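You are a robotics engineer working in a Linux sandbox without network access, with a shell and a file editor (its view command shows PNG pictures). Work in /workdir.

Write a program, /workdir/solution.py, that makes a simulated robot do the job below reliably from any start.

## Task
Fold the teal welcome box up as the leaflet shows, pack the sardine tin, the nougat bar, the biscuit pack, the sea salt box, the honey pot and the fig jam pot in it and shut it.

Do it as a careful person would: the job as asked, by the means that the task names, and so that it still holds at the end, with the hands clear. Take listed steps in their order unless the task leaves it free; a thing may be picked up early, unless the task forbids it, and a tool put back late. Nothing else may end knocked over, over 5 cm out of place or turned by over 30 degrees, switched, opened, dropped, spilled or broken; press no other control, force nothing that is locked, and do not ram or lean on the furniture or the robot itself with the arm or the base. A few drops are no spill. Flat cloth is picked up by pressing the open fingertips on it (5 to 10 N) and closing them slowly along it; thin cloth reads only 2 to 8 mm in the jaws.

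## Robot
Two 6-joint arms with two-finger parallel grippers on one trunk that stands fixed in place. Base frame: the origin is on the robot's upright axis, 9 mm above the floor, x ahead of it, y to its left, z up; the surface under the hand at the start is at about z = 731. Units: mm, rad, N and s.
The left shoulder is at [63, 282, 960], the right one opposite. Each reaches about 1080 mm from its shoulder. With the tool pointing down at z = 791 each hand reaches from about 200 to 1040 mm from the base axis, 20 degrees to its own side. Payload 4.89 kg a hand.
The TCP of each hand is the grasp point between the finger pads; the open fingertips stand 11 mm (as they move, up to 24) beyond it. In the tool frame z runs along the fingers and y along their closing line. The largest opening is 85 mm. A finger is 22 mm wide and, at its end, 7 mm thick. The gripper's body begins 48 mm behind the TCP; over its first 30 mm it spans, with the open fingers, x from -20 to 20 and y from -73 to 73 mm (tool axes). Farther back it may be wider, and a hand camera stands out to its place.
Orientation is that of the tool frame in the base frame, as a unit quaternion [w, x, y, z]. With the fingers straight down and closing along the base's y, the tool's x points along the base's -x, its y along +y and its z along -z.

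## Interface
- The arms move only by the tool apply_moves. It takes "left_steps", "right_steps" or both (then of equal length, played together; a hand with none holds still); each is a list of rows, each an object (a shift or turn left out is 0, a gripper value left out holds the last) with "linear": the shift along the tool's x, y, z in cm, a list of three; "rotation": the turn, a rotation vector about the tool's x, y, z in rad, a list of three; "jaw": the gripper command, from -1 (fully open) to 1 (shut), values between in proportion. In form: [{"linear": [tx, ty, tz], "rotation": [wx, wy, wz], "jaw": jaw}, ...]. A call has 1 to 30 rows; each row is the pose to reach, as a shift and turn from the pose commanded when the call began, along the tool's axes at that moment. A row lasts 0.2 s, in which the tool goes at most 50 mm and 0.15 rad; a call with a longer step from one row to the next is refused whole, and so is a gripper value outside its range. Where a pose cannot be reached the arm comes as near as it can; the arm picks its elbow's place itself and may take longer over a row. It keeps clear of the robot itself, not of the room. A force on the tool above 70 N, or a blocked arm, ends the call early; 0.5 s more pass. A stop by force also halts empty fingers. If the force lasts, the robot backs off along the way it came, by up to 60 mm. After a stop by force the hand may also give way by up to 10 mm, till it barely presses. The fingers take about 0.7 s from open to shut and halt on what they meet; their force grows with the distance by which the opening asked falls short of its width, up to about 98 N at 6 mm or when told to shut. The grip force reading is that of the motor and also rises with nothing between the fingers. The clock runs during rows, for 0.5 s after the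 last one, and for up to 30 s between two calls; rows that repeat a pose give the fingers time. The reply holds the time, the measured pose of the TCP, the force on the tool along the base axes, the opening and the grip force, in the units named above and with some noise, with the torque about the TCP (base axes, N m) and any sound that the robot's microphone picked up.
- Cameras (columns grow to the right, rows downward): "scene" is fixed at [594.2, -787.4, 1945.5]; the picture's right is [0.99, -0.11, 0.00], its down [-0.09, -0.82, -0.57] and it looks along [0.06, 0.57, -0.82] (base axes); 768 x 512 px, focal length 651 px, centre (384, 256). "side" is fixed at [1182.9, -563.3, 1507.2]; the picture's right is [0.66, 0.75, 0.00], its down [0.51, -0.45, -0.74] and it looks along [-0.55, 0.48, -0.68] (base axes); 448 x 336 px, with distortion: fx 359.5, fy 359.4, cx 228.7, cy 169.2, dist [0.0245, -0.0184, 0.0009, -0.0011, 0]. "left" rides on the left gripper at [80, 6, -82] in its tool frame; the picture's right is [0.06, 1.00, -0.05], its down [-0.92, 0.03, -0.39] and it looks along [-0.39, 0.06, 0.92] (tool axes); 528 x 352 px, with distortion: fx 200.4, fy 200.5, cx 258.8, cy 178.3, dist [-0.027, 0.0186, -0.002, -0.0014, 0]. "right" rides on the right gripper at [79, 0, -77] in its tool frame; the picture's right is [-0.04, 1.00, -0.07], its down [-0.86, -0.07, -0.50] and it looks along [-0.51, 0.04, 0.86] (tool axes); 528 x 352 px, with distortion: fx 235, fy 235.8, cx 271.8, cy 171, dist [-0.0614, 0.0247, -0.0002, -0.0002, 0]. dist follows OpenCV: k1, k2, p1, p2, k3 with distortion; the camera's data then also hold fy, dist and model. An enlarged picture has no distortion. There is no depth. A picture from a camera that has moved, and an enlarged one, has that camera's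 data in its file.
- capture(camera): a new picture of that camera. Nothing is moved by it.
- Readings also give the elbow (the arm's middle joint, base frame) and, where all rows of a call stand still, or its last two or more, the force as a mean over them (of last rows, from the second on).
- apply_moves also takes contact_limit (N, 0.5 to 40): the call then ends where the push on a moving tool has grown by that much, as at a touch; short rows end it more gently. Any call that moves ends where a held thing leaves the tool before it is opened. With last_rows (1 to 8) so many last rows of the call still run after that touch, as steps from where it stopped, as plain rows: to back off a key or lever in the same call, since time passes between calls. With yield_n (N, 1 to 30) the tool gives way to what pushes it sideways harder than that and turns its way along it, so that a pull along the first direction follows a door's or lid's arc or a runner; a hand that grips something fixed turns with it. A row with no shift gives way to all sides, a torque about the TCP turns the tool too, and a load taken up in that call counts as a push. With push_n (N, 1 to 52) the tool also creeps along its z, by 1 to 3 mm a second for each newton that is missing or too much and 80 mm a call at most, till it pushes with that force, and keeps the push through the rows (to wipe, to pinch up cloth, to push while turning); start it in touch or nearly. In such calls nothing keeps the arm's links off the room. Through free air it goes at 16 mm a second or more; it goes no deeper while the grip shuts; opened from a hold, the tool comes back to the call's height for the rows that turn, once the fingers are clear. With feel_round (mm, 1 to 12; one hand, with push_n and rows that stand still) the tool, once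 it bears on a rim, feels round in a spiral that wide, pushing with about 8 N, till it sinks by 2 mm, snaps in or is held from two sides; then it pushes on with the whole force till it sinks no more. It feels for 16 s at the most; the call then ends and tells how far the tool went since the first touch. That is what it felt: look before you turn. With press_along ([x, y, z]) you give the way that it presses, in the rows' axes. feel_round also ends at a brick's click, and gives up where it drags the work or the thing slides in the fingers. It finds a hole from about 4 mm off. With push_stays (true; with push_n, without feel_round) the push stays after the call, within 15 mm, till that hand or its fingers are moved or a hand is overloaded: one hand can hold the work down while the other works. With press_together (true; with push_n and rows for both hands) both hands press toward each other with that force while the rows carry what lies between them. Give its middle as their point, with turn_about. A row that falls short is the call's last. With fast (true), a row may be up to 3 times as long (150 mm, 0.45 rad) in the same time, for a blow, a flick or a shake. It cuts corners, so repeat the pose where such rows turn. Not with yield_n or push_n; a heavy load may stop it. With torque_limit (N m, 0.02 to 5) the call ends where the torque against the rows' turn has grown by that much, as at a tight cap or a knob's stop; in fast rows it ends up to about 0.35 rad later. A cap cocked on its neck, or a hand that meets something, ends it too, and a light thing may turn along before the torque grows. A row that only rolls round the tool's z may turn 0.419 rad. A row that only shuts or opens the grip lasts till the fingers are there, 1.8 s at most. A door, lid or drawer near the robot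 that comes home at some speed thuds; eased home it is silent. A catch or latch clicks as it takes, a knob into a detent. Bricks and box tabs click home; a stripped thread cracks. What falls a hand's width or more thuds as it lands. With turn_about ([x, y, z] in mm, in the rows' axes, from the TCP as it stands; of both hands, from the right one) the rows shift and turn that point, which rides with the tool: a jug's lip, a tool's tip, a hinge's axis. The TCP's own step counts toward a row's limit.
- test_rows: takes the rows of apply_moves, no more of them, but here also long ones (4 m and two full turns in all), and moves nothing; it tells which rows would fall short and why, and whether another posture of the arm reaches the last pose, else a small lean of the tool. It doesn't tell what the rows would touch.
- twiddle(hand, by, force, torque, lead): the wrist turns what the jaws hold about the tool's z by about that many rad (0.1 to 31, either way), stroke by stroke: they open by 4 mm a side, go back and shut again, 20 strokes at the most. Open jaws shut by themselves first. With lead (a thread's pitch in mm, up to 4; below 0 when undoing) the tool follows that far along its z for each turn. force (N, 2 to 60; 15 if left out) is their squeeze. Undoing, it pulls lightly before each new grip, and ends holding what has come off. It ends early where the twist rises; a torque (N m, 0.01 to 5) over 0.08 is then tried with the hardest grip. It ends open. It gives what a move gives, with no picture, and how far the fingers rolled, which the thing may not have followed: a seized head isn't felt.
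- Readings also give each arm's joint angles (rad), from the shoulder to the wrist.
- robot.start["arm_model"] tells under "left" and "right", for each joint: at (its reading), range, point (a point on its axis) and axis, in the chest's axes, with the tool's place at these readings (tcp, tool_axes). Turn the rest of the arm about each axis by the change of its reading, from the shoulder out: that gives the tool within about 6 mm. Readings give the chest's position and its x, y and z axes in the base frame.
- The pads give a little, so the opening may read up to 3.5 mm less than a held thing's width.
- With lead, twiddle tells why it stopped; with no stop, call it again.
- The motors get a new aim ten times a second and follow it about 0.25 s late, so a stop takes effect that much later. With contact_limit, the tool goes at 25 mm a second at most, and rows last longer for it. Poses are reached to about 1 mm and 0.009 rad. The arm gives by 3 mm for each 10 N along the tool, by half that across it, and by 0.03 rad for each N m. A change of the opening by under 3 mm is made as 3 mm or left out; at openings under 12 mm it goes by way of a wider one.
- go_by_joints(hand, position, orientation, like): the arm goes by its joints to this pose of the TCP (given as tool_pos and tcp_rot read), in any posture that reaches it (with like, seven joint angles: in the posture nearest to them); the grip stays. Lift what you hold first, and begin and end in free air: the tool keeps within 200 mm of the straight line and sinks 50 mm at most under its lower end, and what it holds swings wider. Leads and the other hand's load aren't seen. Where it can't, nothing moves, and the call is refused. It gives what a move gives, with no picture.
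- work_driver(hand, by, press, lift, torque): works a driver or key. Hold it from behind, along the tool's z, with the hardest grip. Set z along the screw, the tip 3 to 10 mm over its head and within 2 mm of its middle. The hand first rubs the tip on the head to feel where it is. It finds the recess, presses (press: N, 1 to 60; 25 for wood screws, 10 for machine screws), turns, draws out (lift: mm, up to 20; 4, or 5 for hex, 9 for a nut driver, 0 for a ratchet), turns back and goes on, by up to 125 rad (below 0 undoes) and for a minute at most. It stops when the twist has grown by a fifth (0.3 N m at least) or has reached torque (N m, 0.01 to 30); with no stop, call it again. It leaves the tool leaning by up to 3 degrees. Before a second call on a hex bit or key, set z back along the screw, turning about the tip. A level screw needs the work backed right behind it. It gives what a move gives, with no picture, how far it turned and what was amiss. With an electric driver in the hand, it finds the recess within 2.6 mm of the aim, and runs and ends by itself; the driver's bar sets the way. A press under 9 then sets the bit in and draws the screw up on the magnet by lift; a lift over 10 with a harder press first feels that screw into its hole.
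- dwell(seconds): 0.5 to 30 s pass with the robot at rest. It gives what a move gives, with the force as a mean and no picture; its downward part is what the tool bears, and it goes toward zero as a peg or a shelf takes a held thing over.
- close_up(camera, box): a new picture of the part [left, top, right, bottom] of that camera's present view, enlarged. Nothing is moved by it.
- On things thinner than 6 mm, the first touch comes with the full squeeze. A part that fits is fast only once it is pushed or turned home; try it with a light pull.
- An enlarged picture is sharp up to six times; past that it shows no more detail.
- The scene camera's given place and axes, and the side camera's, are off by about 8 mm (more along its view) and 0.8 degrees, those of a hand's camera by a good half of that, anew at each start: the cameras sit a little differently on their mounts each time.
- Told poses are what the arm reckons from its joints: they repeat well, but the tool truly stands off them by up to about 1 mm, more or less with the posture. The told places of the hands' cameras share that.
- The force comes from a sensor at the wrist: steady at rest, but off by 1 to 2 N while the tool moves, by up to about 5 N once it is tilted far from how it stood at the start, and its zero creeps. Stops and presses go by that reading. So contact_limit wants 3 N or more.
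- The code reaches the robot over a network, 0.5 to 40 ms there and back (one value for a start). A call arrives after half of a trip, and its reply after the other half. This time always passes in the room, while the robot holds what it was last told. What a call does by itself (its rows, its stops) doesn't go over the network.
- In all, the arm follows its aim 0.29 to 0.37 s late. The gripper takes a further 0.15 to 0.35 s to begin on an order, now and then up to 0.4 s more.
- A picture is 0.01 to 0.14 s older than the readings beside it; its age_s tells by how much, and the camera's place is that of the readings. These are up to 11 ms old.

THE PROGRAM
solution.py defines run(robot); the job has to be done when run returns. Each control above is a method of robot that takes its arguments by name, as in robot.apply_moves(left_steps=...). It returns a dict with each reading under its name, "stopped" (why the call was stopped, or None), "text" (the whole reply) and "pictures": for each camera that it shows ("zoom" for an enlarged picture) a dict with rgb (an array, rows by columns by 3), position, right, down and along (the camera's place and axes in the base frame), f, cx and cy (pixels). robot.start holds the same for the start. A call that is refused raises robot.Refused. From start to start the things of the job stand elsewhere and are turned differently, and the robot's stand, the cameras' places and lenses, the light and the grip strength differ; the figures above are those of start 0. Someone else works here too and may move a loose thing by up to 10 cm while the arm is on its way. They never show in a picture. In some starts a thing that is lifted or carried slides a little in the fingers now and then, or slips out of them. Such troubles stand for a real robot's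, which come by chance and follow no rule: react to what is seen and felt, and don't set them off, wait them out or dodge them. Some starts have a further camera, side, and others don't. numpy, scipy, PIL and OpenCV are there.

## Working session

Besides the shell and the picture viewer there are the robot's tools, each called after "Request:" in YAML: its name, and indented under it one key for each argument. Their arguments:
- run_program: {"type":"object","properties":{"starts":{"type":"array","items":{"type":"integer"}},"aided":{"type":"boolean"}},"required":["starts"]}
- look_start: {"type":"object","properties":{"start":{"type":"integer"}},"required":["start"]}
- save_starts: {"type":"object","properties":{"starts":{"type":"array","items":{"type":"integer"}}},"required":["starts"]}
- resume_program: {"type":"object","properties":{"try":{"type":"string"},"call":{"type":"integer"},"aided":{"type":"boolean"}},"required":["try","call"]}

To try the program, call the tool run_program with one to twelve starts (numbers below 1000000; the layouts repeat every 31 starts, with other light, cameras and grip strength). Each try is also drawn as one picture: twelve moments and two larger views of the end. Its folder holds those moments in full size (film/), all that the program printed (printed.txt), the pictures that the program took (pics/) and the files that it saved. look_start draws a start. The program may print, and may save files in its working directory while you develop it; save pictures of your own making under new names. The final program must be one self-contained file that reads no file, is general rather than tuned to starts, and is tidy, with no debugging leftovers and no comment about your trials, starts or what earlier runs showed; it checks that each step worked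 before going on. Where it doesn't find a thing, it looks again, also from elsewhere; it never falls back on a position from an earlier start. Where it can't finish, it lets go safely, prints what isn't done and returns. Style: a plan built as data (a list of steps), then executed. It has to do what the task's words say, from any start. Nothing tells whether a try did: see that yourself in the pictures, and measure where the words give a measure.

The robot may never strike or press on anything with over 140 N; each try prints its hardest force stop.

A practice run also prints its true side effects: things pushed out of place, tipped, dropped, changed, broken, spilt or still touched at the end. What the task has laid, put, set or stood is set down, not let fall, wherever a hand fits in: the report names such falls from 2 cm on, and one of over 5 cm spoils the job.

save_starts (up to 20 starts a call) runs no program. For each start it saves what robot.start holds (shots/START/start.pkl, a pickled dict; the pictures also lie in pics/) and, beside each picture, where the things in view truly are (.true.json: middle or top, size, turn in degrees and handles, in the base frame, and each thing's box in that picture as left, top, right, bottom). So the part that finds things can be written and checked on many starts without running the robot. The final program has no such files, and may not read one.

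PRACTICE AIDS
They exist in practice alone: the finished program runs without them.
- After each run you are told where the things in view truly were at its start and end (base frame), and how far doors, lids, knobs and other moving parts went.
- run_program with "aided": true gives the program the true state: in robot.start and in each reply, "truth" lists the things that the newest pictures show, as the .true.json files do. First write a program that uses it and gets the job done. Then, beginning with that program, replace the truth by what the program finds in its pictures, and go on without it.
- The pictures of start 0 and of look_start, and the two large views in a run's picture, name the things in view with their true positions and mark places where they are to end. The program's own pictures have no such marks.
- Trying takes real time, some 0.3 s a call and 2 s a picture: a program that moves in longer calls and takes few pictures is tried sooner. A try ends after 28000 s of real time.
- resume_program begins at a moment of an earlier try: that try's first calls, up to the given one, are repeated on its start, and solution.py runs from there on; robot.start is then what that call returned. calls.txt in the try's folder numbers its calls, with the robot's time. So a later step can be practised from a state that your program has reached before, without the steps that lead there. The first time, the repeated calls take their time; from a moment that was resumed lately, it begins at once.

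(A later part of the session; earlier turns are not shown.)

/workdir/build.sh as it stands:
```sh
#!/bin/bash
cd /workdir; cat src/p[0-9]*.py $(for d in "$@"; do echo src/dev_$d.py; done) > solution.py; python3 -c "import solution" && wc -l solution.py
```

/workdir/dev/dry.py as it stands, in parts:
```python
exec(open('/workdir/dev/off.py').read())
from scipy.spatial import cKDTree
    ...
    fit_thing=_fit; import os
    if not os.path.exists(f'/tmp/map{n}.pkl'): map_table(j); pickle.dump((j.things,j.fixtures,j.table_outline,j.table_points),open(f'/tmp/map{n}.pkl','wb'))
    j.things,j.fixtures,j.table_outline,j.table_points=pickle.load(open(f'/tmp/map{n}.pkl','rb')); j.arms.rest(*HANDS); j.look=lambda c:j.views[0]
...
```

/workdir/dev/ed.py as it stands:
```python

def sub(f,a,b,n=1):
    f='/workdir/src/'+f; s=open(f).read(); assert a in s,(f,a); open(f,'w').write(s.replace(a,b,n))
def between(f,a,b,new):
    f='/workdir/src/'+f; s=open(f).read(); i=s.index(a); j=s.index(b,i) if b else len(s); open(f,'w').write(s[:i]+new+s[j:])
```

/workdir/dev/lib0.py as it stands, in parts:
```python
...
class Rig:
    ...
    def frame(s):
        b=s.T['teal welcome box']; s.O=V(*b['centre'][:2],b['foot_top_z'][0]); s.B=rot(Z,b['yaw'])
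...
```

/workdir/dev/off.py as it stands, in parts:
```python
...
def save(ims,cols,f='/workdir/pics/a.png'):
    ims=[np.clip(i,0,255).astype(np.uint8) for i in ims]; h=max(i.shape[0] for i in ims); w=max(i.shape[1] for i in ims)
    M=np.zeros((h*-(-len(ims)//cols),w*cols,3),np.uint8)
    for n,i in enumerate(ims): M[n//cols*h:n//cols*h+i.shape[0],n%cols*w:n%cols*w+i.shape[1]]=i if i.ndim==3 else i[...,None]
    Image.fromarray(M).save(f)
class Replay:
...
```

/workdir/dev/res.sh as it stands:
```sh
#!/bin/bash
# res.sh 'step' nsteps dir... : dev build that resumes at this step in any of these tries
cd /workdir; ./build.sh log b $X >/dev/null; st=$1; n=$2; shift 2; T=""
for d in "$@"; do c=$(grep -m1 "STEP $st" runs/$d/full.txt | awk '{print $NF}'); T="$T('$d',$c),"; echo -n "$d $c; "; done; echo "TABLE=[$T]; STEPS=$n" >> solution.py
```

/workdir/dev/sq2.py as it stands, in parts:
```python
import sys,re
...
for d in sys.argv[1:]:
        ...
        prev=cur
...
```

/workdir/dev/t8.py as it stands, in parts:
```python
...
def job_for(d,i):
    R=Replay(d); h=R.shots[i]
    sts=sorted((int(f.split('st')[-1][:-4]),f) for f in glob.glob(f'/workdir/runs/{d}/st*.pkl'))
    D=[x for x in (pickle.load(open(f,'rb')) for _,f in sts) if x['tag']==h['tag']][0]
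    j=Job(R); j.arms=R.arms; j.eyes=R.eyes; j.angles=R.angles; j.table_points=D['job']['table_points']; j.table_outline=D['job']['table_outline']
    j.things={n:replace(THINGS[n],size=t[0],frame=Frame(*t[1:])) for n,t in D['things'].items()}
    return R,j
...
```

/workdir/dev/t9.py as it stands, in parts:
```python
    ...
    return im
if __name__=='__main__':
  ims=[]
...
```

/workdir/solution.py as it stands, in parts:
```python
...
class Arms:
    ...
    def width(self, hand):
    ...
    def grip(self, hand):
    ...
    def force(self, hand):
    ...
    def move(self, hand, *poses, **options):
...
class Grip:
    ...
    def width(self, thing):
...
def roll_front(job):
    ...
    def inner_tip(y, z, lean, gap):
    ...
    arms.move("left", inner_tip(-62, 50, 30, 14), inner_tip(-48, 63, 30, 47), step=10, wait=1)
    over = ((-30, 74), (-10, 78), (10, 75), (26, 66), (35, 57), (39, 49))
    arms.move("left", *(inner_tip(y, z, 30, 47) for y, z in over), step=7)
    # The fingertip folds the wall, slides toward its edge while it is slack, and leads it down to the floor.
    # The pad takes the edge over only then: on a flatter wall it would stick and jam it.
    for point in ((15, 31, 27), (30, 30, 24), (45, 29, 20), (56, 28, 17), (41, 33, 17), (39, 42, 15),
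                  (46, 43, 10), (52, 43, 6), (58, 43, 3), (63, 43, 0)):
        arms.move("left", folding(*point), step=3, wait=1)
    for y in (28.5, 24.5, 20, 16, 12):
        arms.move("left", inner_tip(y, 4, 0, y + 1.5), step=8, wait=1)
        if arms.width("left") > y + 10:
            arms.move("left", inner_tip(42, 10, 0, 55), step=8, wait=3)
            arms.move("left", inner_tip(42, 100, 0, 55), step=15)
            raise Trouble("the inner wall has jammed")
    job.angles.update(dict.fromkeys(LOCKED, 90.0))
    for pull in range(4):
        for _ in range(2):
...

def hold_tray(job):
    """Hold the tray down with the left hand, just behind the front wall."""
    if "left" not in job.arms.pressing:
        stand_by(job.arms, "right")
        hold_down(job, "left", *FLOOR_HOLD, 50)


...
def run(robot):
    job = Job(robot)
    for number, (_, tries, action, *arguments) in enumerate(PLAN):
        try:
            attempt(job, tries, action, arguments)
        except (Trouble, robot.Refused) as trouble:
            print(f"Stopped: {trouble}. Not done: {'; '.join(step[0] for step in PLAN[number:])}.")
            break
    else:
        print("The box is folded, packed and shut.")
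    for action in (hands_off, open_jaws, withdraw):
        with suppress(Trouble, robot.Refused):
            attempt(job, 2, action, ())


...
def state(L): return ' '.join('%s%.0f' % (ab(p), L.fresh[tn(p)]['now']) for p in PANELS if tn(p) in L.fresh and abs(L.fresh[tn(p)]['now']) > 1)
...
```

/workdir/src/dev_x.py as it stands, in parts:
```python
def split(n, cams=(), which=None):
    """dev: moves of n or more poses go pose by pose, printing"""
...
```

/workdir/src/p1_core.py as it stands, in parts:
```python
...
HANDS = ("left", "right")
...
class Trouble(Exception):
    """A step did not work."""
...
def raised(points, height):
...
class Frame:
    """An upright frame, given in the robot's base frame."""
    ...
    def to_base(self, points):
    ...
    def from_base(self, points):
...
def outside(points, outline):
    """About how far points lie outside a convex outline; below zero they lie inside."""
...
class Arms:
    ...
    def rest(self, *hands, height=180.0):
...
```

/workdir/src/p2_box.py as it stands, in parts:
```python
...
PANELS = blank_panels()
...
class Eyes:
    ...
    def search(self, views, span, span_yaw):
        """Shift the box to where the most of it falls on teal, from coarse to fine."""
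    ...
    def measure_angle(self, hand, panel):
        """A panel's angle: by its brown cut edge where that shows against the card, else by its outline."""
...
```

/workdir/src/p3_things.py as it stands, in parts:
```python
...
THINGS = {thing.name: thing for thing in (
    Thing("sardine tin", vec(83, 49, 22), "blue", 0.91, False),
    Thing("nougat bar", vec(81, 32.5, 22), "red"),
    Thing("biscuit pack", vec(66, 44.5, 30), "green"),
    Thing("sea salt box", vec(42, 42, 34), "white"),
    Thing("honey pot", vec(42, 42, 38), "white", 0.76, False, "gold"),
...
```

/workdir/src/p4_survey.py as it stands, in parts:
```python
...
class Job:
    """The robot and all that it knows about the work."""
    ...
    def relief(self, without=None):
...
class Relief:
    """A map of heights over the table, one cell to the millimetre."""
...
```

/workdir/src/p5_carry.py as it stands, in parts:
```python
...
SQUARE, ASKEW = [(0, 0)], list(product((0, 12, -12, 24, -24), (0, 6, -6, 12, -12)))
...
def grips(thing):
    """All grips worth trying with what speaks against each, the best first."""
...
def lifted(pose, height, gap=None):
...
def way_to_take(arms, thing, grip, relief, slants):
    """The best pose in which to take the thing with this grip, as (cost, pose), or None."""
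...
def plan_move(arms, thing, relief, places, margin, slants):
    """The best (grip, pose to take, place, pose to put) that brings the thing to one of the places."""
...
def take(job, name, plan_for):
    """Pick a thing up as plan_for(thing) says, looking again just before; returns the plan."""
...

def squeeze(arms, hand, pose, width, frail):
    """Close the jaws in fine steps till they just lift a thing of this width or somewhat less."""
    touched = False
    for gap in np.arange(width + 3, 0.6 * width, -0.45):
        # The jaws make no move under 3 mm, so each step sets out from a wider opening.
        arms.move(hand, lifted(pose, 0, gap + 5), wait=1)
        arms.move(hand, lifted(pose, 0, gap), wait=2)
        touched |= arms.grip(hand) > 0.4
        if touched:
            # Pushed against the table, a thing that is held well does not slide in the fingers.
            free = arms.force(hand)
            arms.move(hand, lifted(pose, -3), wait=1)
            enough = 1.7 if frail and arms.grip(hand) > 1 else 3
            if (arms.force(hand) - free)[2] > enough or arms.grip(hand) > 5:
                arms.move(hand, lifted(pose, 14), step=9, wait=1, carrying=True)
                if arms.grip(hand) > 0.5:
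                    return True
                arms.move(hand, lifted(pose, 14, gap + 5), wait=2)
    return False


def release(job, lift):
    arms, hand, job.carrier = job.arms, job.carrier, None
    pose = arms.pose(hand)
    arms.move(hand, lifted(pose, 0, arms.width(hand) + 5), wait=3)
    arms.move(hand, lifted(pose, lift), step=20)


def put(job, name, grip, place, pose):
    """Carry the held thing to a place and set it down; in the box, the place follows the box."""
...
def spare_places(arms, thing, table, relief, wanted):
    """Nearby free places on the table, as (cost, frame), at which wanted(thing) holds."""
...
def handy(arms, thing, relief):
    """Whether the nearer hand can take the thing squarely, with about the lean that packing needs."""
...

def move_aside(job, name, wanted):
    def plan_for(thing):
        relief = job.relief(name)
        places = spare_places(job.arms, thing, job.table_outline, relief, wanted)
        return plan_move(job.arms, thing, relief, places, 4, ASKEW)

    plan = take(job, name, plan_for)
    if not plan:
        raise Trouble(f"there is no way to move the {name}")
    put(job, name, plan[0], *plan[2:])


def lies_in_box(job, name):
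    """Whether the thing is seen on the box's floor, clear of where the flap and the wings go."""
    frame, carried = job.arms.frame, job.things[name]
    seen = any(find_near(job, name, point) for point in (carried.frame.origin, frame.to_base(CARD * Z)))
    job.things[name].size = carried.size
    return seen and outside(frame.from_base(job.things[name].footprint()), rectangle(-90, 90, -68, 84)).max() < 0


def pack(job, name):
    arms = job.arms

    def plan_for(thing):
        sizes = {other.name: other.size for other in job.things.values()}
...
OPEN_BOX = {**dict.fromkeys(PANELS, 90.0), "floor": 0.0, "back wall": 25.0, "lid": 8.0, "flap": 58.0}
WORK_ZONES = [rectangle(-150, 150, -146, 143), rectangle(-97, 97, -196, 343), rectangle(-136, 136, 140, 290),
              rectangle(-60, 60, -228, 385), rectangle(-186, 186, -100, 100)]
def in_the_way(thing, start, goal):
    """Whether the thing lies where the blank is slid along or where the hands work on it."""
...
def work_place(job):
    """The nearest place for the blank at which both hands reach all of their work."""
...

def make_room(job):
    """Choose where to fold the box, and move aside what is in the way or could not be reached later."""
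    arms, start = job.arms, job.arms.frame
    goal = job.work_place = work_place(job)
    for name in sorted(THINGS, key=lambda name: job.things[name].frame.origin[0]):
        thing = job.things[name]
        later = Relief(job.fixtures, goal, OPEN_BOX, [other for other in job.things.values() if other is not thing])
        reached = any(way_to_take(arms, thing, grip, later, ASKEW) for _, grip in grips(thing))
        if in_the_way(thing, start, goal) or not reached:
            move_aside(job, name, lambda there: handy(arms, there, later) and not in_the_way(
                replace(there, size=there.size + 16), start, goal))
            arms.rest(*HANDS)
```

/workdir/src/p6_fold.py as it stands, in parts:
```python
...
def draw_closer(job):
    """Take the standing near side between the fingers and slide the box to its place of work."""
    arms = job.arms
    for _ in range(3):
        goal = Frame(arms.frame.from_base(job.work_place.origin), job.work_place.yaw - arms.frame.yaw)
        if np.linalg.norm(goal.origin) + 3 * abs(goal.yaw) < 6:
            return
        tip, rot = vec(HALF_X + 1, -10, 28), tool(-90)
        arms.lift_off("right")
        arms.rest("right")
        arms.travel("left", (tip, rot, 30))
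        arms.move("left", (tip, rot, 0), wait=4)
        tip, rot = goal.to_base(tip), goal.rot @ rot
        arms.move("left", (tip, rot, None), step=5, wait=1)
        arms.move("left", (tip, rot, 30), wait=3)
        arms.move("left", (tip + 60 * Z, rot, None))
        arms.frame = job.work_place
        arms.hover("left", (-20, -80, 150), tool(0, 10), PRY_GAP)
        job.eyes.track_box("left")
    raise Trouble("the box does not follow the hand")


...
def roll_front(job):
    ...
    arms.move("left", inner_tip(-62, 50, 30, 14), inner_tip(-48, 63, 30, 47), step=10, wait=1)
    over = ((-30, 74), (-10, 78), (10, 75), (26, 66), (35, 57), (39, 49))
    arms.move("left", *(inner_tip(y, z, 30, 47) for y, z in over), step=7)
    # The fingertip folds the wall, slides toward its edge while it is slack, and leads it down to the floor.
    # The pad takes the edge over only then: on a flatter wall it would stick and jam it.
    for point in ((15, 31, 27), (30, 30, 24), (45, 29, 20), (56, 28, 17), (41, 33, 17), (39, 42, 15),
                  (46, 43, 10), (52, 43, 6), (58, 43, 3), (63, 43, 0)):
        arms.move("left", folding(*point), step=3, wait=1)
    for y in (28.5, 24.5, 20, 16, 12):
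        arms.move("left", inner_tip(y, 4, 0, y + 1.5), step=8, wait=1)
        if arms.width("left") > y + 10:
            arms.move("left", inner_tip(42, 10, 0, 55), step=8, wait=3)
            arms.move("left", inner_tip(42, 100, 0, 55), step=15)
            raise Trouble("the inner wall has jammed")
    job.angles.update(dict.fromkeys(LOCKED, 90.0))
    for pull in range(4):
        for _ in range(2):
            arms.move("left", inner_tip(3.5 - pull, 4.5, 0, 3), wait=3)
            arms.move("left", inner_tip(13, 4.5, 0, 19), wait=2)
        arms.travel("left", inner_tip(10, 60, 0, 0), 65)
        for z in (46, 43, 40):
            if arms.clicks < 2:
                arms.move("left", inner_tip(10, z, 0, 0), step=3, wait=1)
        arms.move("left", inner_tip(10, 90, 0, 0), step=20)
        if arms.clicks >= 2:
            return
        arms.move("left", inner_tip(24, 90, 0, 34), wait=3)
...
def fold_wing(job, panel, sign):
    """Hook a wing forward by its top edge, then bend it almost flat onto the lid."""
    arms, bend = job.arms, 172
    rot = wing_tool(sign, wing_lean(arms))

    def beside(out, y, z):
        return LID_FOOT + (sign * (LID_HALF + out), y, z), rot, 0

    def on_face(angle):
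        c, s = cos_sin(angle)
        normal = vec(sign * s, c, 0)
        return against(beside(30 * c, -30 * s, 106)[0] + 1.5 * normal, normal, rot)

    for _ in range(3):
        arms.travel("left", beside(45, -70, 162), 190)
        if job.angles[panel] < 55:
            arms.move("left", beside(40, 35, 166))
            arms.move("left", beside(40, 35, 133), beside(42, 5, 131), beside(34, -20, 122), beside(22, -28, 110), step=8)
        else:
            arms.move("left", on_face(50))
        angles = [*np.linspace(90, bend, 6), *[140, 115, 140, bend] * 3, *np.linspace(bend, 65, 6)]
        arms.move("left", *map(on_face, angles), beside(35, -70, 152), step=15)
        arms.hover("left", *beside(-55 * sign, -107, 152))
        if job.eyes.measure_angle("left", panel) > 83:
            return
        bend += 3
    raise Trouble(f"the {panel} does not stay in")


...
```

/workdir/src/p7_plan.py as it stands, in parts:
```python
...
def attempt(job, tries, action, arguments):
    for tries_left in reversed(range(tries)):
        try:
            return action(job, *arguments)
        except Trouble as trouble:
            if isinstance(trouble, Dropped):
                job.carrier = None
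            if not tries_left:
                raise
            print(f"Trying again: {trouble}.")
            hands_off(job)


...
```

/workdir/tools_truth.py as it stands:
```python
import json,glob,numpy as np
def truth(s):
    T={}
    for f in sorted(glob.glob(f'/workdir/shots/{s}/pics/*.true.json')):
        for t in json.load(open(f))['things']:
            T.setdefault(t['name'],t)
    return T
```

```bash
cd /workdir; cat > dev/rl2.py <<'E'
import sys,re
for d in sys.argv[1:]:
    s=open(d+'/full.txt').read()
    if 'STEP roll_front' not in s: continue
    pre=re.findall(r'w0\.0/(\d+)',''.join(l for l in s.split('STEP roll_front')[0].splitlines(True) if ' l [' in l))
    L=[l for l in s.split('STEP roll_front')[1].split('STEP')[0].splitlines() if ' l [' in l]
    o=[]
    for l in L[12:19]:
        g=lambda k:(re.findall(' '+k+r'(-?\d+)',l) or ['?'])[0]
        o.append('%s %s,%s'%(re.sub(r'\.\d','',re.search(r'w([\d.]+/\d+)',l)[1]),g('WT'),g('IW')))
    l=L[0]; print(d[14:],'G'+pre[-1],'S'+g('FS'),g('NS'),'E'+g('FFE'),g('NFE'),'|'.join(o))
E
python3 dev/rl2.py runs/06[78]_* runs/071_*
```

```text
24 G46 S87 87 E? ? 30/1 97,53|30/2 98,56|26/2 93,66|21/16 84,82|19/0 71,103|14/5 71,103|9/26 71,109
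33 G63 S87 86 E? ? 30/1 97,56|30/1 97,57|26/3 96,63|22/12 85,79|18/10 77,92|14/9 71,102|9/32 71,110
34 G44 S88 87 E? ? 29/2 97,56|29/1 97,58|26/3 97,62|23/10 88,75|20/13 80,88|16/14 74,98|9/26 71,110
35 G55 S88 87 E? ? 29/2 97,54|29/4 97,57|26/7 96,63|24/12 89,73|20/15 80,86|15/13 72,100|9/36 71,109
37 G24 S87 86 E? ? 29/2 93,60|29/2 95,60|26/4 93,66|24/14 92,69|22/18 87,77|18/18 78,90|15/26 72,101
38 G67 S88 86 E? ? 30/2 97,53|30/1 97,57|26/7 96,63|21/12 85,80|18/12 77,92|14/8 71,103|9/42 70,110
39 G63 S87 87 E? ? 30/1 98,52|30/1 98,57|26/4 97,62|22/7 84,82|18/6 75,95|13/5 70,105|9/36 70,110
40 G63 S87 86 E? ? 29/1 97,55|29/2 97,57|26/2 97,62|20/8 80,87|17/8 76,94|12/4 70,106|9/47 70,110
42 G24 S88 87 E? ? 30/1 97,54|30/1 97,57|27/3 97,61|25/12 94,66|22/13 85,79|18/14 76,93|10/15 70,109
43 G26 S87 87 E? ? 29/1 97,54|29/1 98,57|27/2 98,60|24/13 94,67|21/15 85,80|18/19 78,91|10/16 70,109
44 G21 S87 86 E? ? 30/2 98,53|30/1 98,56|27/3 97,61|24/8 89,73|19/6 80,88|16/6 73,99|9/11 71,109
45 G51 S86 85 E? ? 30/1 98,52|30/1 98,56|26/6 96,63|22/2 74,90|16/7 73,99|14/7 70,104|9/32 71,110
35 G52 S88 88 E? ? 29/2 97,54|29/2 97,58|26/6 96,63|20/0 75,95|18/3 75,95|15/14 72,101|9/48 71,109
37 G26 S86 86 E? ? 30/1 84,70|30/2 85,69|26/3 86,74|22/2 82,82|20/9 80,87|17/14 74,96|9/25 71,110
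38 G63 S87 87 E? ? 30/1 98,52|30/2 98,56|26/8 96,63|21/12 85,80|18/12 78,91|13/10 71,104|9/66 70,110
46 G72 S88 87 E? ? 30/1 98,52|30/2 98,55|26/2 86,73|21/4 82,83|18/9 76,94|14/10 71,104|9/70 71,110
48 G54 S88 87 E? ? 30/1 97,57|30/2 97,58|26/7 97,63|24/17 90,72|20/23 81,85|16/22 74,97|9/55 71,109
49 G70 S86 86 E? ? 29/2 97,54|29/3 97,58|26/2 84,75|22/2 84,81|17/0 79,100|13/0 79,100|9/64 80,101
5 G74 S87 86 E? ? 30/1 98,52|30/2 98,56|26/4 86,73|22/16 86,77|20/18 80,87|16/26 74,97|9/64 71,109
51 G66 S87 87 E? ? 30/1 98,54|30/1 97,58|26/3 97,62|23/14 89,73|19/13 79,89|14/12 72,102|9/61 71,110
52 G28 S87 87 E? ? 29/1 98,52|30/1 98,56|26/6 97,61|23/9 89,73|19/7 79,89|14/4 72,101|9/27 71,110
54 G28 S88 87 E? ? 30/1 98,56|30/1 97,58|27/4 97,61|24/11 90,72|19/8 79,89|15/6 73,100|9/21 71,110
56 G59 S86 87 E? ? 28/3 97,56|30/3 97,58|26/4 97,63|24/14 89,74|19/13 79,89|15/14 72,100|9/45 70,110
57 G61 S88 88 E? ? 30/1 98,54|30/2 97,57|26/8 96,62|22/5 85,79|19/14 79,89|16/21 74,98|9/58 71,109
58 G35 S88 87 E? ? 29/3 97,55|29/4 97,58|26/3 95,64|24/12 90,72|20/18 82,84|16/19 74,97|9/34 71,109
59 G30 S87 87 E? ? 29/2 98,55|28/1 98,58|26/5 97,62|24/12 90,72|19/9 79,89|16/10 73,98|9/25 71,109
61 G36 S87 88 E? ? 28/2 97,58|31/2 97,57|27/4 97,60|23/17 90,72|20/13 81,85|16/13 74,98|9/30 71,109
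63 G72 S87 87 E? ? 30/1 97,55|30/1 97,57|26/9 97,62|22/6 86,78|16/11 73,99|14/10 71,103|9/69 70,110
64 G69 S87 86 E? ? 29/1 98,56|29/1 97,59|26/3 97,62|22/7 84,81|18/7 77,92|13/4 70,104|9/67 70,110
65 G19 S87 86 E? ? 30/2 95,57|30/2 96,58|27/4 97,61|26/10 96,64|25/22 94,66|25/21 93,68|55/1 56,37
70 G43 S87 88 E? ? 30/2 96,57|30/1 97,57|26/8 97,62|23/10 88,75|18/9 77,91|13/0 77,102|9/29 79,102
71 G35 S88 88 E? ? 28/2 98,53|28/2 98,56|28/8 91,65|21/4 80,86|19/10 79,89|15/9 72,101|9/34 72,108
72 G51 S88 88 E? ? 28/2 98,53|28/2 98,58|26/9 97,62|23/14 89,73|20/14 80,87|15/13 73,100|9/51 72,109
75 G51 S87 87 E? ? 30/1 97,55|30/2 97,57|26/8 96,63|23/14 89,74|19/11 78,90|15/12 72,101|9/39 70,110
81 G36 S88 87 E? ? 29/1 98,51|30/2 98,56|26/7 97,60|24/16 93,68|20/17 83,83|16/17 75,96|9/30 72,109
```

```bash
cd /workdir; cat > dev/exp.sh <<'E'
#!/bin/bash
# exp.sh 'list of (y,z,lean,pull)' dirs: experiment with the pinch
cd /workdir; L=$1; shift; dev/res.sh roll_front 1 "$@"; python3 - "$L" <<'P'
import sys
s=open('solution.py').read(); i=s.index('    for y in (28.5, 24.5'); j=s.index('def hold_tray')
s=s[:i]+'''    for y,z,lean,pull in %s:
        tip,rot,gap=inner_tip(y, z, lean, y + 1.5)
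        arms.move("left", (tip-pull*Y,rot,gap), step=8, wait=1)
        print(y,z,lean,pull,'F',*arms.force('left')[1:].round().astype(int),'w%%.1f/%%.0f'%%(arms.width('left'),arms.grip('left')),*[a for a in state(arms.robot).split() if a[:2] in ('FW','WT','IW')])

'''%sys.argv[1]+s[j:]
s=s.replace('for action in (hands_off, open_jaws, withdraw):\n        with','for action in ():\n        with')
open('solution.py','w').write(s)
P
E
chmod +x dev/exp.sh; dev/exp.sh '[(28.5,4,0,0),(24.5,4,0,0),(20,5.5,3,0),(16,6.5,6,0),(12,7,8,0),(12,7,8,3),(12,7,8,6)]' 071_start65
```

```text
071_start65 105; 
```

```bash
cd /workdir; cat dev/off.py; grep -E '^(STEP|c)' runs/071_start62/full.txt; ls runs/071_start62; grep -n -E "left the|held thing|^STEP" runs/071_start58/full.txt | sed -E 's/ e \[[^]]*\]//; s/ (FW|WT|IW|FS|NS|FFE|NFE|FBE|NBE|farW|nearW|flap|BW|lid)-?[0-9]+//g; s/ +/ /g' | cut -c1-150 | tail -14
```

```text
import sys,pickle,time,glob,numpy as np,cv2
sys.path[:0]=['/workdir','/workdir/dev']
from tools_truth import truth
from PIL import Image
np.set_printoptions(precision=1,suppress=True,linewidth=200)
for f in sorted(glob.glob('/workdir/src/p[0-9]*.py')): exec(compile(open(f).read(),f,'exec'))
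class Fake:
    def __init__(s,n): s.start=pickle.load(open(f'/workdir/shots/{n}/start.pkl','rb'))
    def capture(s,camera): return s.start
def true_frame(T):
    b=T['teal welcome box']; return Frame(vec(*b['centre'][:2],b['foot_top_z'][0]),b['yaw'])
def save(ims,cols,f='/workdir/pics/a.png'):
    ims=[np.clip(i,0,255).astype(np.uint8) for i in ims]; h=max(i.shape[0] for i in ims); w=max(i.shape[1] for i in ims)
    M=np.zeros((h*-(-len(ims)//cols),w*cols,3),np.uint8)
    for n,i in enumerate(ims): M[n//cols*h:n//cols*h+i.shape[0],n%cols*w:n%cols*w+i.shape[1]]=i if i.ndim==3 else i[...,None]
    Image.fromarray(M).save(f)
class Replay:
    def __init__(s,d):
        s.L=pickle.load(open(f'/workdir/runs/{d}/log.pkl','rb')); s.start=s.L['start']; s.shots=s.L['shots']
        if 'arm_model' not in s.start: s.start['arm_model']=Fake(0).start['arm_model']
        s.arms=Arms(s); s.angles=dict.fromkeys(PANELS,0.0); s.eyes=Eyes(s.arms,s.angles)
    def view(s,i,like=None):
        h=s.shots[i]; k=s.shots[like] if like is not None else h
        s.arms.state=h['state']; s.arms.frame=Frame(*k['frame']); s.angles.update(h['angles']); s.eyes.errors=dict(k['errors'])
        s.arms.gap={a:s.arms.width(a) for a in HANDS}
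        p=dict(h['pic']); p['rgb']=cv2.imdecode(p['rgb'],1); return View(h['camera'],p,s.arms.solids(),k['errors'][h['camera']])
STEP find_blank  after call 0
c0 t51 find_blank   |  e-0,1,0
STEP map_table  after call 23
STEP make_room  after call 23
c23 t75 make_room   |  e-0,1,0
calls.txt
film
film.png
full.txt
log.pkl
pics
printed.txt
solution.py
st23.pkl
243:STEP fold_wing far wing after call 266
254:STEP fold_wing near wing after call 280
261:STEP fold_flap after call 288
276:STEP pack sardine tin after call 306
320:STEP pack nougat bar after call 355
440:STEP pack biscuit pack after call 482
474:STEP pack sea salt box after call 519
514:STEP pack honey pot after call 562
550:STEP pack fig jam pot after call 601
587: c641 t1083 r [-33.6 437. 25.4] F [-0.1 -0.3 -0.7] w41.8/6 stopped in row 2 (right hand): the held thing left the tool; the commanded pose is now 
622: c678 t1136 r [-40.2 444.2 28.1] F [-0.1 -0.5 0.4] w40.7/3 stopped in row 2 (right hand): the held thing left the tool; the commanded pose is now 
659: c717 t1192 r [-54.3 444.7 27.6] F [-0.4 -0.3 -0.8] w41.8/2 stopped in row 2 (right hand): the held thing left the tool; the commanded pose is now
698:STEP shut_lid after call 759
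721:STEP push_back after call 782
```

Request:
resume_program:
  try: "071_start65"
  call: 105
  aided: true

```text
start 65: the program ran to its end; ended at 253 s after 21 calls; force stops 0; side effects: welcome box is still touched; welcome box inner is still touched; picture: runs/072_start65/film.png
truly, at the start (base frame, mm): teal welcome box middle [773.0, 15.0, 735.0], turned 176.0 degrees; sardine tin middle [731.0, 343.0, 744.0], turned -148.0 degrees; teal welcome box inside top [773.0, 14.0, 736.0], turned 176.0 degrees; nougat bar middle [684.0, -384.0, 744.0], turned 159.0 degrees; biscuit pack middle [628.0, -458.0, 748.0], turned -87.0 degrees; sea salt box middle [874.0, -385.0, 750.0], turned 2.0 degrees; honey pot middle [627.0, 311.0, 752.0], turned 121.0 degrees; fig jam pot middle [748.0, 432.0, 752.0], turned 50.0 degrees; teal welcome box right front ear middle [661.0, 137.0, 735.0], turned to -0.0 degrees (shut 90.0, open 0.0); teal welcome box inner wall middle [786.0, 181.0, 735.0], turned to -0.0 degrees (shut 90.0, open 0.0); teal welcome box wall top middle [784.0, 154.0, 735.0], turned to -0.0 degrees (shut 90.0, open 0.0); teal welcome box front wall middle [782.0, 126.0, 735.0], turned to -0.0 degrees (shut 90.0, open 0.0); teal welcome box right side middle [652.0, 25.0, 735.0], turned to 0.0 degrees (shut 90.0, open 0.0); teal welcome box lid flap middle [749.0, -303.0, 735.0], turned to 0.0 degrees (shut 90.0, open 0.0); teal welcome box right lid wing middle [646.0, -196.0, 735.0], turned to 0.0 degrees (shut 90.0, open 0.0); teal welcome box left front ear middle [903.0, 118.0, 735.0], turned to -0.0 degrees (shut 90.0, open 0.0)
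truly, at the end (base frame, mm): teal welcome box middle [735.0, 48.0, 735.0], turned 175.0 degrees; sardine tin middle [731.0, 343.0, 744.0], turned -148.0 degrees; teal welcome box inside top [735.0, 46.0, 736.0], turned 175.0 degrees; nougat bar middle [684.0, -384.0, 744.0], turned 159.0 degrees; biscuit pack middle [628.0, -458.0, 748.0], turned -87.0 degrees; sea salt box middle [874.0, -385.0, 750.0], turned 2.0 degrees; honey pot middle [627.0, 311.0, 752.0], turned 121.0 degrees; fig jam pot middle [748.0, 432.0, 752.0], turned 50.0 degrees; teal welcome box front wall middle [742.0, 134.0, 759.0], turned to 88.9 degrees (shut 90.0, open 0.0); teal welcome box inner wall middle [741.0, 124.0, 762.0], turned to 95.1 degrees (shut 90.0, open 0.0); teal welcome box wall top middle [742.0, 131.0, 785.0], turned to 75.1 degrees (shut 90.0, open 0.0); teal welcome box back wall middle [726.0, -63.0, 735.0], turned to 0.0 degrees (shut 90.0, open 0.0); teal welcome box left front ear middle [809.0, 125.0, 759.0], turned to 89.6 degrees (shut 90.0, open 0.0); teal welcome box right front ear middle [675.0, 136.0, 759.0], turned to 89.6 degrees (shut 90.0, open 0.0); teal welcome box left side middle [831.0, 40.0, 759.0], turned to 89.9 degrees (shut 90.0, open 0.0); teal welcome box right side middle [639.0, 55.0, 759.0], turned to 89.9 degrees (shut 90.0, open 0.0)
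truly, parts that move: teal welcome box right front ear turns from 90 (shut) to 0 (open) degrees: -0 at the start, -66 to 113.1 on the way, 89.6 at the end; teal welcome box inner wall turns from 90 (shut) to 0 (open) degrees: -0 at the start, -0 to 95.1 on the way, 95.1 at the end; teal welcome box wall top turns from 90 (shut) to 0 (open) degrees: -0 at the start, -0 to 97 on the way, 75.1 at the end; teal welcome box front wall turns from 90 (shut) to 0 (open) degrees: -0 at the start, -0 to 90.7 on the way, 88.9 at the end; teal welcome box right side turns from 90 (shut) to 0 (open) degrees: 0 at the start, 0 to 158.1 on the way, 89.9 at the end; teal welcome box lid flap turns from 90 (shut) to 0 (open) degrees: 0 at the start, 0 to 0 on the way, 0 at the end; teal welcome box right lid wing turns from 90 (shut) to 0 (open) degrees: 0 at the start, 0 to 0 on the way, 0 at the end; teal welcome box left front ear turns from 90 (shut) to 0 (open) degrees: -0 at the start, -56 to 114 on the way, 89.6 at the end
28.5 4 0 0 F 1 3 w30.4/2 FW89 WT97 IW58
24.5 4 0 0 F 3 0 w26.9/2 FW89 WT97 IW62
20 5.5 3 0 F 9 -5 w26.0/11 FW89 WT96 IW64
16 6.5 6 0 F 10 -7 w23.9/14 FW89 WT89 IW74
12 7 8 0 F 10 -8 w20.0/20 FW89 WT80 IW88
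12 7 8 3 F 17 -9 w19.1/13 FW89 WT78 IW90
12 7 8 6 F 21 -8 w17.7/12 FW89 WT75 IW95
The box is folded, packed and shut.
```

```bash
cd /workdir; f(){ sed -n "$1p" runs/071_start58/full.txt | sed -E 's/ e \[[^]]*\]//; s/ (FW|WT|IW|FS|NS|FFE|NFE|FBE|NBE|farW|nearW|flap|BW|lid)-?[0-9]+//g; s/ +/ /g; s/stopped in (row [0-9]+).*left the tool.*/LEFT \1/; s/stopped.*//; s/ t[0-9]+//; s/\[ ?-?[0-9.]+ -?[0-9.]+ /[/g'; }; f 581,587; echo; f 618,622; echo; f 655,659; echo; f 686,694; echo; grep -n "held thing" runs/071_start58/full.txt | head -1 | cut -c1-100; python3 dev/sq2.py runs/071_start58 2>&1 | cut -c1-250 | head
```

```text
 c634 r [18. ] F [0. ] w45.4/0
 c635 r [17.3] F [0.2] w41.8/3
 c636 r [16.6] F [2.9] w41.0/3
 c637 r [18.5] F [0.2] w45.4/0
 c639 r [18. ] F [0. ] w41.8/3
 c640 r [16.2] F [3.5] w41.0/40
 c641 r [25.4] F [-0.7] w41.8/6 LEFT row 2

 c674 r [16.6] F [3.2] w41.0/3
 c675 r [17.8] F [0.2] w44.6/0
 c676 r [17.7] F [-1.1] w41.0/4
 c677 r [16.5] F [5. ] w41.0/41
 c678 r [28.1] F [0.4] w40.7/3 LEFT row 2

 c713 r [16.6] F [2.8] w41.8/4
 c714 r [17.8] F [0.3] w45.4/0
 c715 r [17.7] F [0.1] w41.8/4
 c716 r [16.5] F [4.9] w41.8/41
 c717 r [27.6] F [-0.8] w41.8/2 LEFT row 2

 c746 r [16.2] F [2.1] w41.8/2
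 c747 r [18.5] F [0.2] w46.4/0
 c748 r [18.5] F [-1.1] w41.8/3
 c749 r [16.7] F [3. ] w41.8/4
 c750 r [31.9] F [-1.2] w41.8/3
 c751 r [76.5] F [-0.4] w41.8/3
 c753 r [78.3] F [-0.9] w41.8/3
 c754 r [21.3] F [-0.2] w41.8/3
 c755 r [22.2] F [0.6] w47.2/0

53:  c60 t113 l [  41.8 -259.8   18.5] e [ 0.3 -0.8 -4.2] F [ 0.7  0.3 -0.8] w44.6/3  stopped in row
Traceback (most recent call last):
  File "/workdir/dev/sq2.py", line 5, in <module>
    for l in open(f'/workdir/runs/{d}/full.txt'):
             ~~~~^^^^^^^^^^^^^^^^^^^^^^^^^^^^^^^
FileNotFoundError: [Errno 2] No such file or directory: '/workdir/runs/runs/071_start58/full.txt'
```

```bash
cd /workdir; python3 - <<'E'
import glob,re,collections
M=collections.defaultdict(list)
for d in sorted(glob.glob('/workdir/runs/0[5-7]*/full.txt')):
    s=open(d).read()
    for part in s.split('STEP ')[1:]:
        if part.startswith('pack'):
            g=[int(b) for a,b in re.findall(r'w([\d.]+)/(\d+)',part) if 25<float(a)<75]
            if g and max(g)>12: M[part[5:11]].append((d.split('/')[3][1:3]+'.'+d.split('/')[3][9:],max(g)))
for k,v in M.items(): print(k,' '.join('%s:%d'%x for x in v))
E
```

```text
sardin 56.0:78 56.24:16 66.8:18 67.42:29
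honey  56.0:16 56.1:14 56.24:18 66.8:25 68.37:19
fig ja 56.0:28 56.1:23 56.24:21 66.8:25 67.42:28 68.37:32 71.58:41
sea sa 56.24:14
nougat 66.8:24
```

```bash
cd /workdir; sed -n '/STEP pack nougat/,/^c/p' runs/066_start8/full.txt | sed -E 's/ e \[[^]]*\]//; s/ (FW|WT|IW|FS|NS|FFE|NFE|FBE|NBE|farW|nearW|flap|BW|lid)-?[0-9]+//g; s/ +/ /g; s/stopped.*//; s/ t[0-9]+//; s/\[ ?-?[0-9.]+ -?[0-9.]+ /[/' | tail -16 | head -11; cat > dev/t20.py <<'E'
exec(open('/workdir/dev/off.py').read())
def load(d,c):
    R=Replay(d); j=Job(R); s=pickle.load(open(f'/workdir/runs/{d}/st{c}.pkl','rb'))
    j.angles.update(s['job'].pop('angles')); j.__dict__.update(s['job']); j.arms.frame=Frame(*s['frame']); j.work_place=s['wp'] and Frame(*s['wp'])
    j.fixtures=np.kron(s['fixtures'],np.ones((6,6),np.float32)); j.things={n:replace(THINGS[n],size=t[0],frame=Frame(*t[1:])) for n,t in s['things'].items()}
    return j,R
def draw(j,goal=None):
    r=j.relief(); im=cv2.applyColorMap(np.clip(r.grown[0]**.5*18,0,255).astype(np.uint8),cv2.COLORMAP_VIRIDIS)[...,::-1].copy()
    P=lambda p:(p[:,:2]-r.corner[:2])[:,::-1].astype(np.int32)
    cv2.polylines(im,[P(j.table_outline)],1,(255,255,255),3)
    if goal:
        for z in WORK_ZONES: cv2.polylines(im,[P(goal.to_base(raised(z,0)))],1,(255,0,0),2)
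    return cv2.resize(im[::-1,::-1],None,fx=1/3,fy=1/3,interpolation=cv2.INTER_AREA)
if __name__=='__main__' and sys.argv[1:]:
    ims=[]
    for d in sys.argv[1:]:
        c=min(int(f.split('/st')[-1][:-4]) for f in glob.glob(f'/workdir/runs/{d}/st*.pkl')); j,R=load(d,c); g=work_place(j)
        print(d,j.arms.frame.from_base(g.origin),g.yaw-j.arms.frame.yaw,[n for n,t in j.things.items() if in_the_way(t,j.arms.frame,g)]); ims.append(draw(j,g))
    save(ims,2)
E
python3 dev/t20.py 071_start62 066_start0
```

```text
 c384 r [9. ] F [-0.2 1. -0.3] w30.4/0
 c385 r [9.4] F [-0.4 0.9 -0.1] w34.3/0
 c386 r [9. ] F [-0.3 1.1 -0.2] w30.4/2
 c387 r [6.9] F [-1.1 1.2 1.6] w30.4/2
 c388 r [8.9] F [-0.1 1.1 -0.4] w34.3/0
 c390 r [8.7] F [-0.8 0.8 -0.5] w29.6/24
 c391 r [8.6] F [0.6 0.9 4.3] w29.6/23
 c392 r [28.4] F [-0.4 0.7 -1.4] w29.6/23
 c393 r [66.1] F [-0.5 0.6 -0.3] w29.6/23
 c397 r [66.1] F [-0.5 0.6 -0.2] w29.6/23
 c398 r [11.7] F [0.6 1.2 1.1] w29.6/23 
071_start62 [ 0. 10.  0.] -12.0 []
066_start0 [ 0. 10.  0.] -12.0 []
```

View /workdir/pics/a.png

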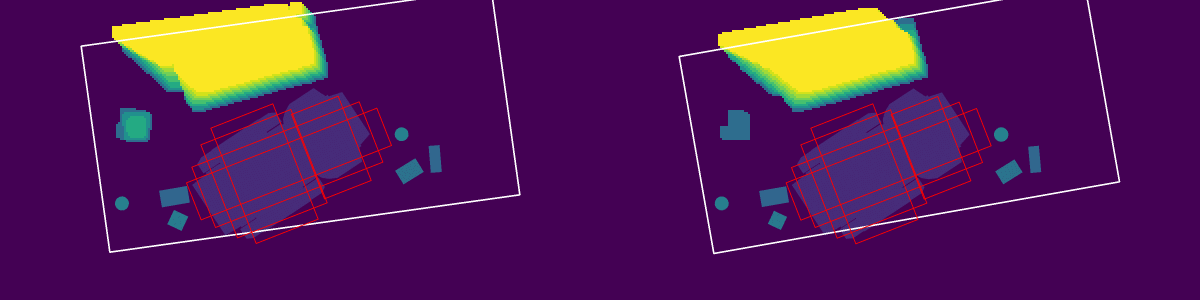

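```bash
cd /workdir; python3 - <<'E'
exec(open('/workdir/dev/ed.py').read())
between('p5_carry.py','def squeeze(','def release(','''def squeeze(arms, hand, pose, width, frail):
    """Close the jaws in fine steps till they lift a thing of this width or somewhat less; a frail one only just."""
    def close_to(gap):
        # The jaws make no move under 3 mm, so each step sets out from a wider opening.
        arms.move(hand, lifted(pose, 0, gap + 5), wait=1)
        arms.move(hand, lifted(pose, 0, gap), wait=2)

    def holds(gap):
        if not frail:
            close_to(gap - 1.8)
            return arms.grip(hand) > 8
        # Pushed against the table, a thing that is held well does not slide in the fingers.
        free = arms.force(hand)
        arms.move(hand, lifted(pose, -3), wait=1)
        return (arms.force(hand) - free)[2] > (1.7 if arms.grip(hand) > 1 else 3) or arms.grip(hand) > 5

    touched = False
    for gap in np.arange(width + 3, 0.6 * width, -0.45 if frail else -0.9):
        close_to(gap)
        touched |= arms.grip(hand) > 0.4
        if touched and holds(gap):
            arms.move(hand, lifted(pose, 14), step=9, wait=1, carrying=True)
            if arms.grip(hand) > 0.5:
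                return True
            arms.move(hand, lifted(pose, 14, gap + 5), wait=2)
    return False


''')
between('p5_carry.py','def move_aside(','def lies_in_box(','''def move_aside(job, name, wanted):
    """Move a thing to a free place at which wanted(thing) holds; if it cannot be taken, move a neighbour away."""
    spot = job.things[name].frame.origin

    def distance(thing):
        return np.linalg.norm(thing.frame.origin - spot)

    def crowds(thing):
        loose = outside(job.arms.frame.from_base(thing.frame.origin), PANELS["floor"][2]) > 0
        return thing.name != name and loose and distance(thing) < 125

    def plan_for(thing):
        relief = job.relief(thing.name)
        places = spare_places(job.arms, thing, job.table_outline, relief, lambda there: not crowds(there) and wanted(there))
        return plan_move(job.arms, thing, relief, places, 4, ASKEW)

    for thing in [job.things[name], *sorted(filter(crowds, job.things.values()), key=distance)]:
        plan = take(job, thing.name, plan_for)
        if plan:
            return put(job, thing.name, plan[0], *plan[2:])
    raise Trouble(f"there is no way to move the {name}")


''')
sub('p5_carry.py','''    plan = take(job, name, plan_for)
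    if not plan:
        relief = job.relief(name)
        move_aside(job, name, lambda thing: handy(arms, thing, relief))
        plan = take(job, name, plan_for)
    if not plan:
        raise''','''    for _ in range(3):
        plan = take(job, name, plan_for)
        if plan:
            break
        relief = job.relief(name)
        move_aside(job, name, lambda thing: handy(arms, thing, relief))
    else:
        raise''')
between('p5_carry.py','def make_room(',None,'''def make_room(job):
    """Choose where to fold the box, and move aside what is in the way or could not be reached later."""
    arms, start = job.arms, job.arms.frame
    goal = job.work_place = work_place(job)
    for name in sorted(THINGS, key=lambda name: job.things[name].frame.origin[0]):
        for _ in range(4):
            thing = job.things[name]
            later = Relief(job.fixtures, goal, OPEN_BOX, [other for other in job.things.values() if other is not thing])
            reached = any(way_to_take(arms, thing, grip, later, ASKEW) for _, grip in grips(thing))
            if reached and not in_the_way(thing, start, goal):
                break
            move_aside(job, name, lambda there: handy(arms, there, later) and not in_the_way(
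                replace(there, size=there.size + 16), start, goal))
            arms.rest(*HANDS)
        else:
            raise Trouble(f"the {name} is still in the way")
''')
sub('p6_fold.py','''    for y in (28.5, 24.5, 20, 16, 12):
        arms.move("left", inner_tip(y, 4, 0, y + 1.5), step=8, wait=1)
        if arms.width("left") > y + 10:
''','''    # While it pinches, the inner pad also lifts, which eases the tabs over the floor.
    for y, z, lean in ((28.5, 4, 0), (24.5, 4, 0), (20, 5.5, 3), (16, 6.5, 6), (12, 7, 7), (9, 7, 4)):
        arms.move("left", inner_tip(y, z, lean, y + 1.5), step=8, wait=1)
        if arms.width("left") > y + 13:
''')
sub('p6_fold.py','''            arms.move("left", inner_tip(3.5 - pull, 4.5, 0, 3), wait=3)
''','''            arms.move("left", inner_tip(3.5 - pull, 6, 0, 3), wait=3)
''')
sub('p6_fold.py','arms, bend = job.arms, 172','arms, bend = job.arms, 175')
sub('p6_fold.py','*[140, 115, 140, bend] * 3','*[140, 115, 140, bend] * 6')
sub('p6_fold.py','''measure_angle("left", panel) > 83:
            return
        bend += 3''','''measure_angle("left", panel) > 86 + 3 * sign:  # the near wing is seen at a slant
            return
        bend += 2''')
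sub('p7_plan.py','''            if isinstance(trouble, Dropped):
                job.carrier = None
''','''            if isinstance(trouble, Dropped) and job.carrier and job.arms.grip(job.carrier) < 0.5:
                job.carrier = None
''')
E
./build.sh log b; python3 dev/show.py 071_start61 "fold_wing" 2 '[1::2]' 2>&1 | tail -1; python3 dev/show.py 071_start61 "fold_wing" 2 '1::2'
```

```text
2035 solution.py
SyntaxError: invalid syntax
40 left fold_wing far wing LF-0 L24 RLW-0 LLW87 BW65 LS90 RBE88 LBE88 BOX
42 left fold_wing near wing LF-0 L25 RLW83 LLW87 WT81 BW65 RS90 RBE88 BOX
```

View /workdir/pics/a.png

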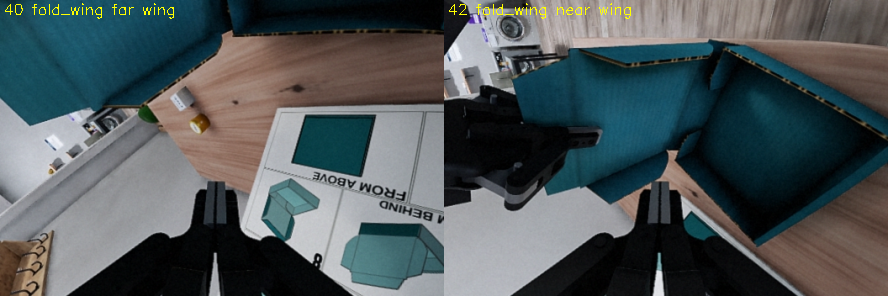

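```bash
cd /workdir; ./build.sh log b
```

```text
2035 solution.py
```

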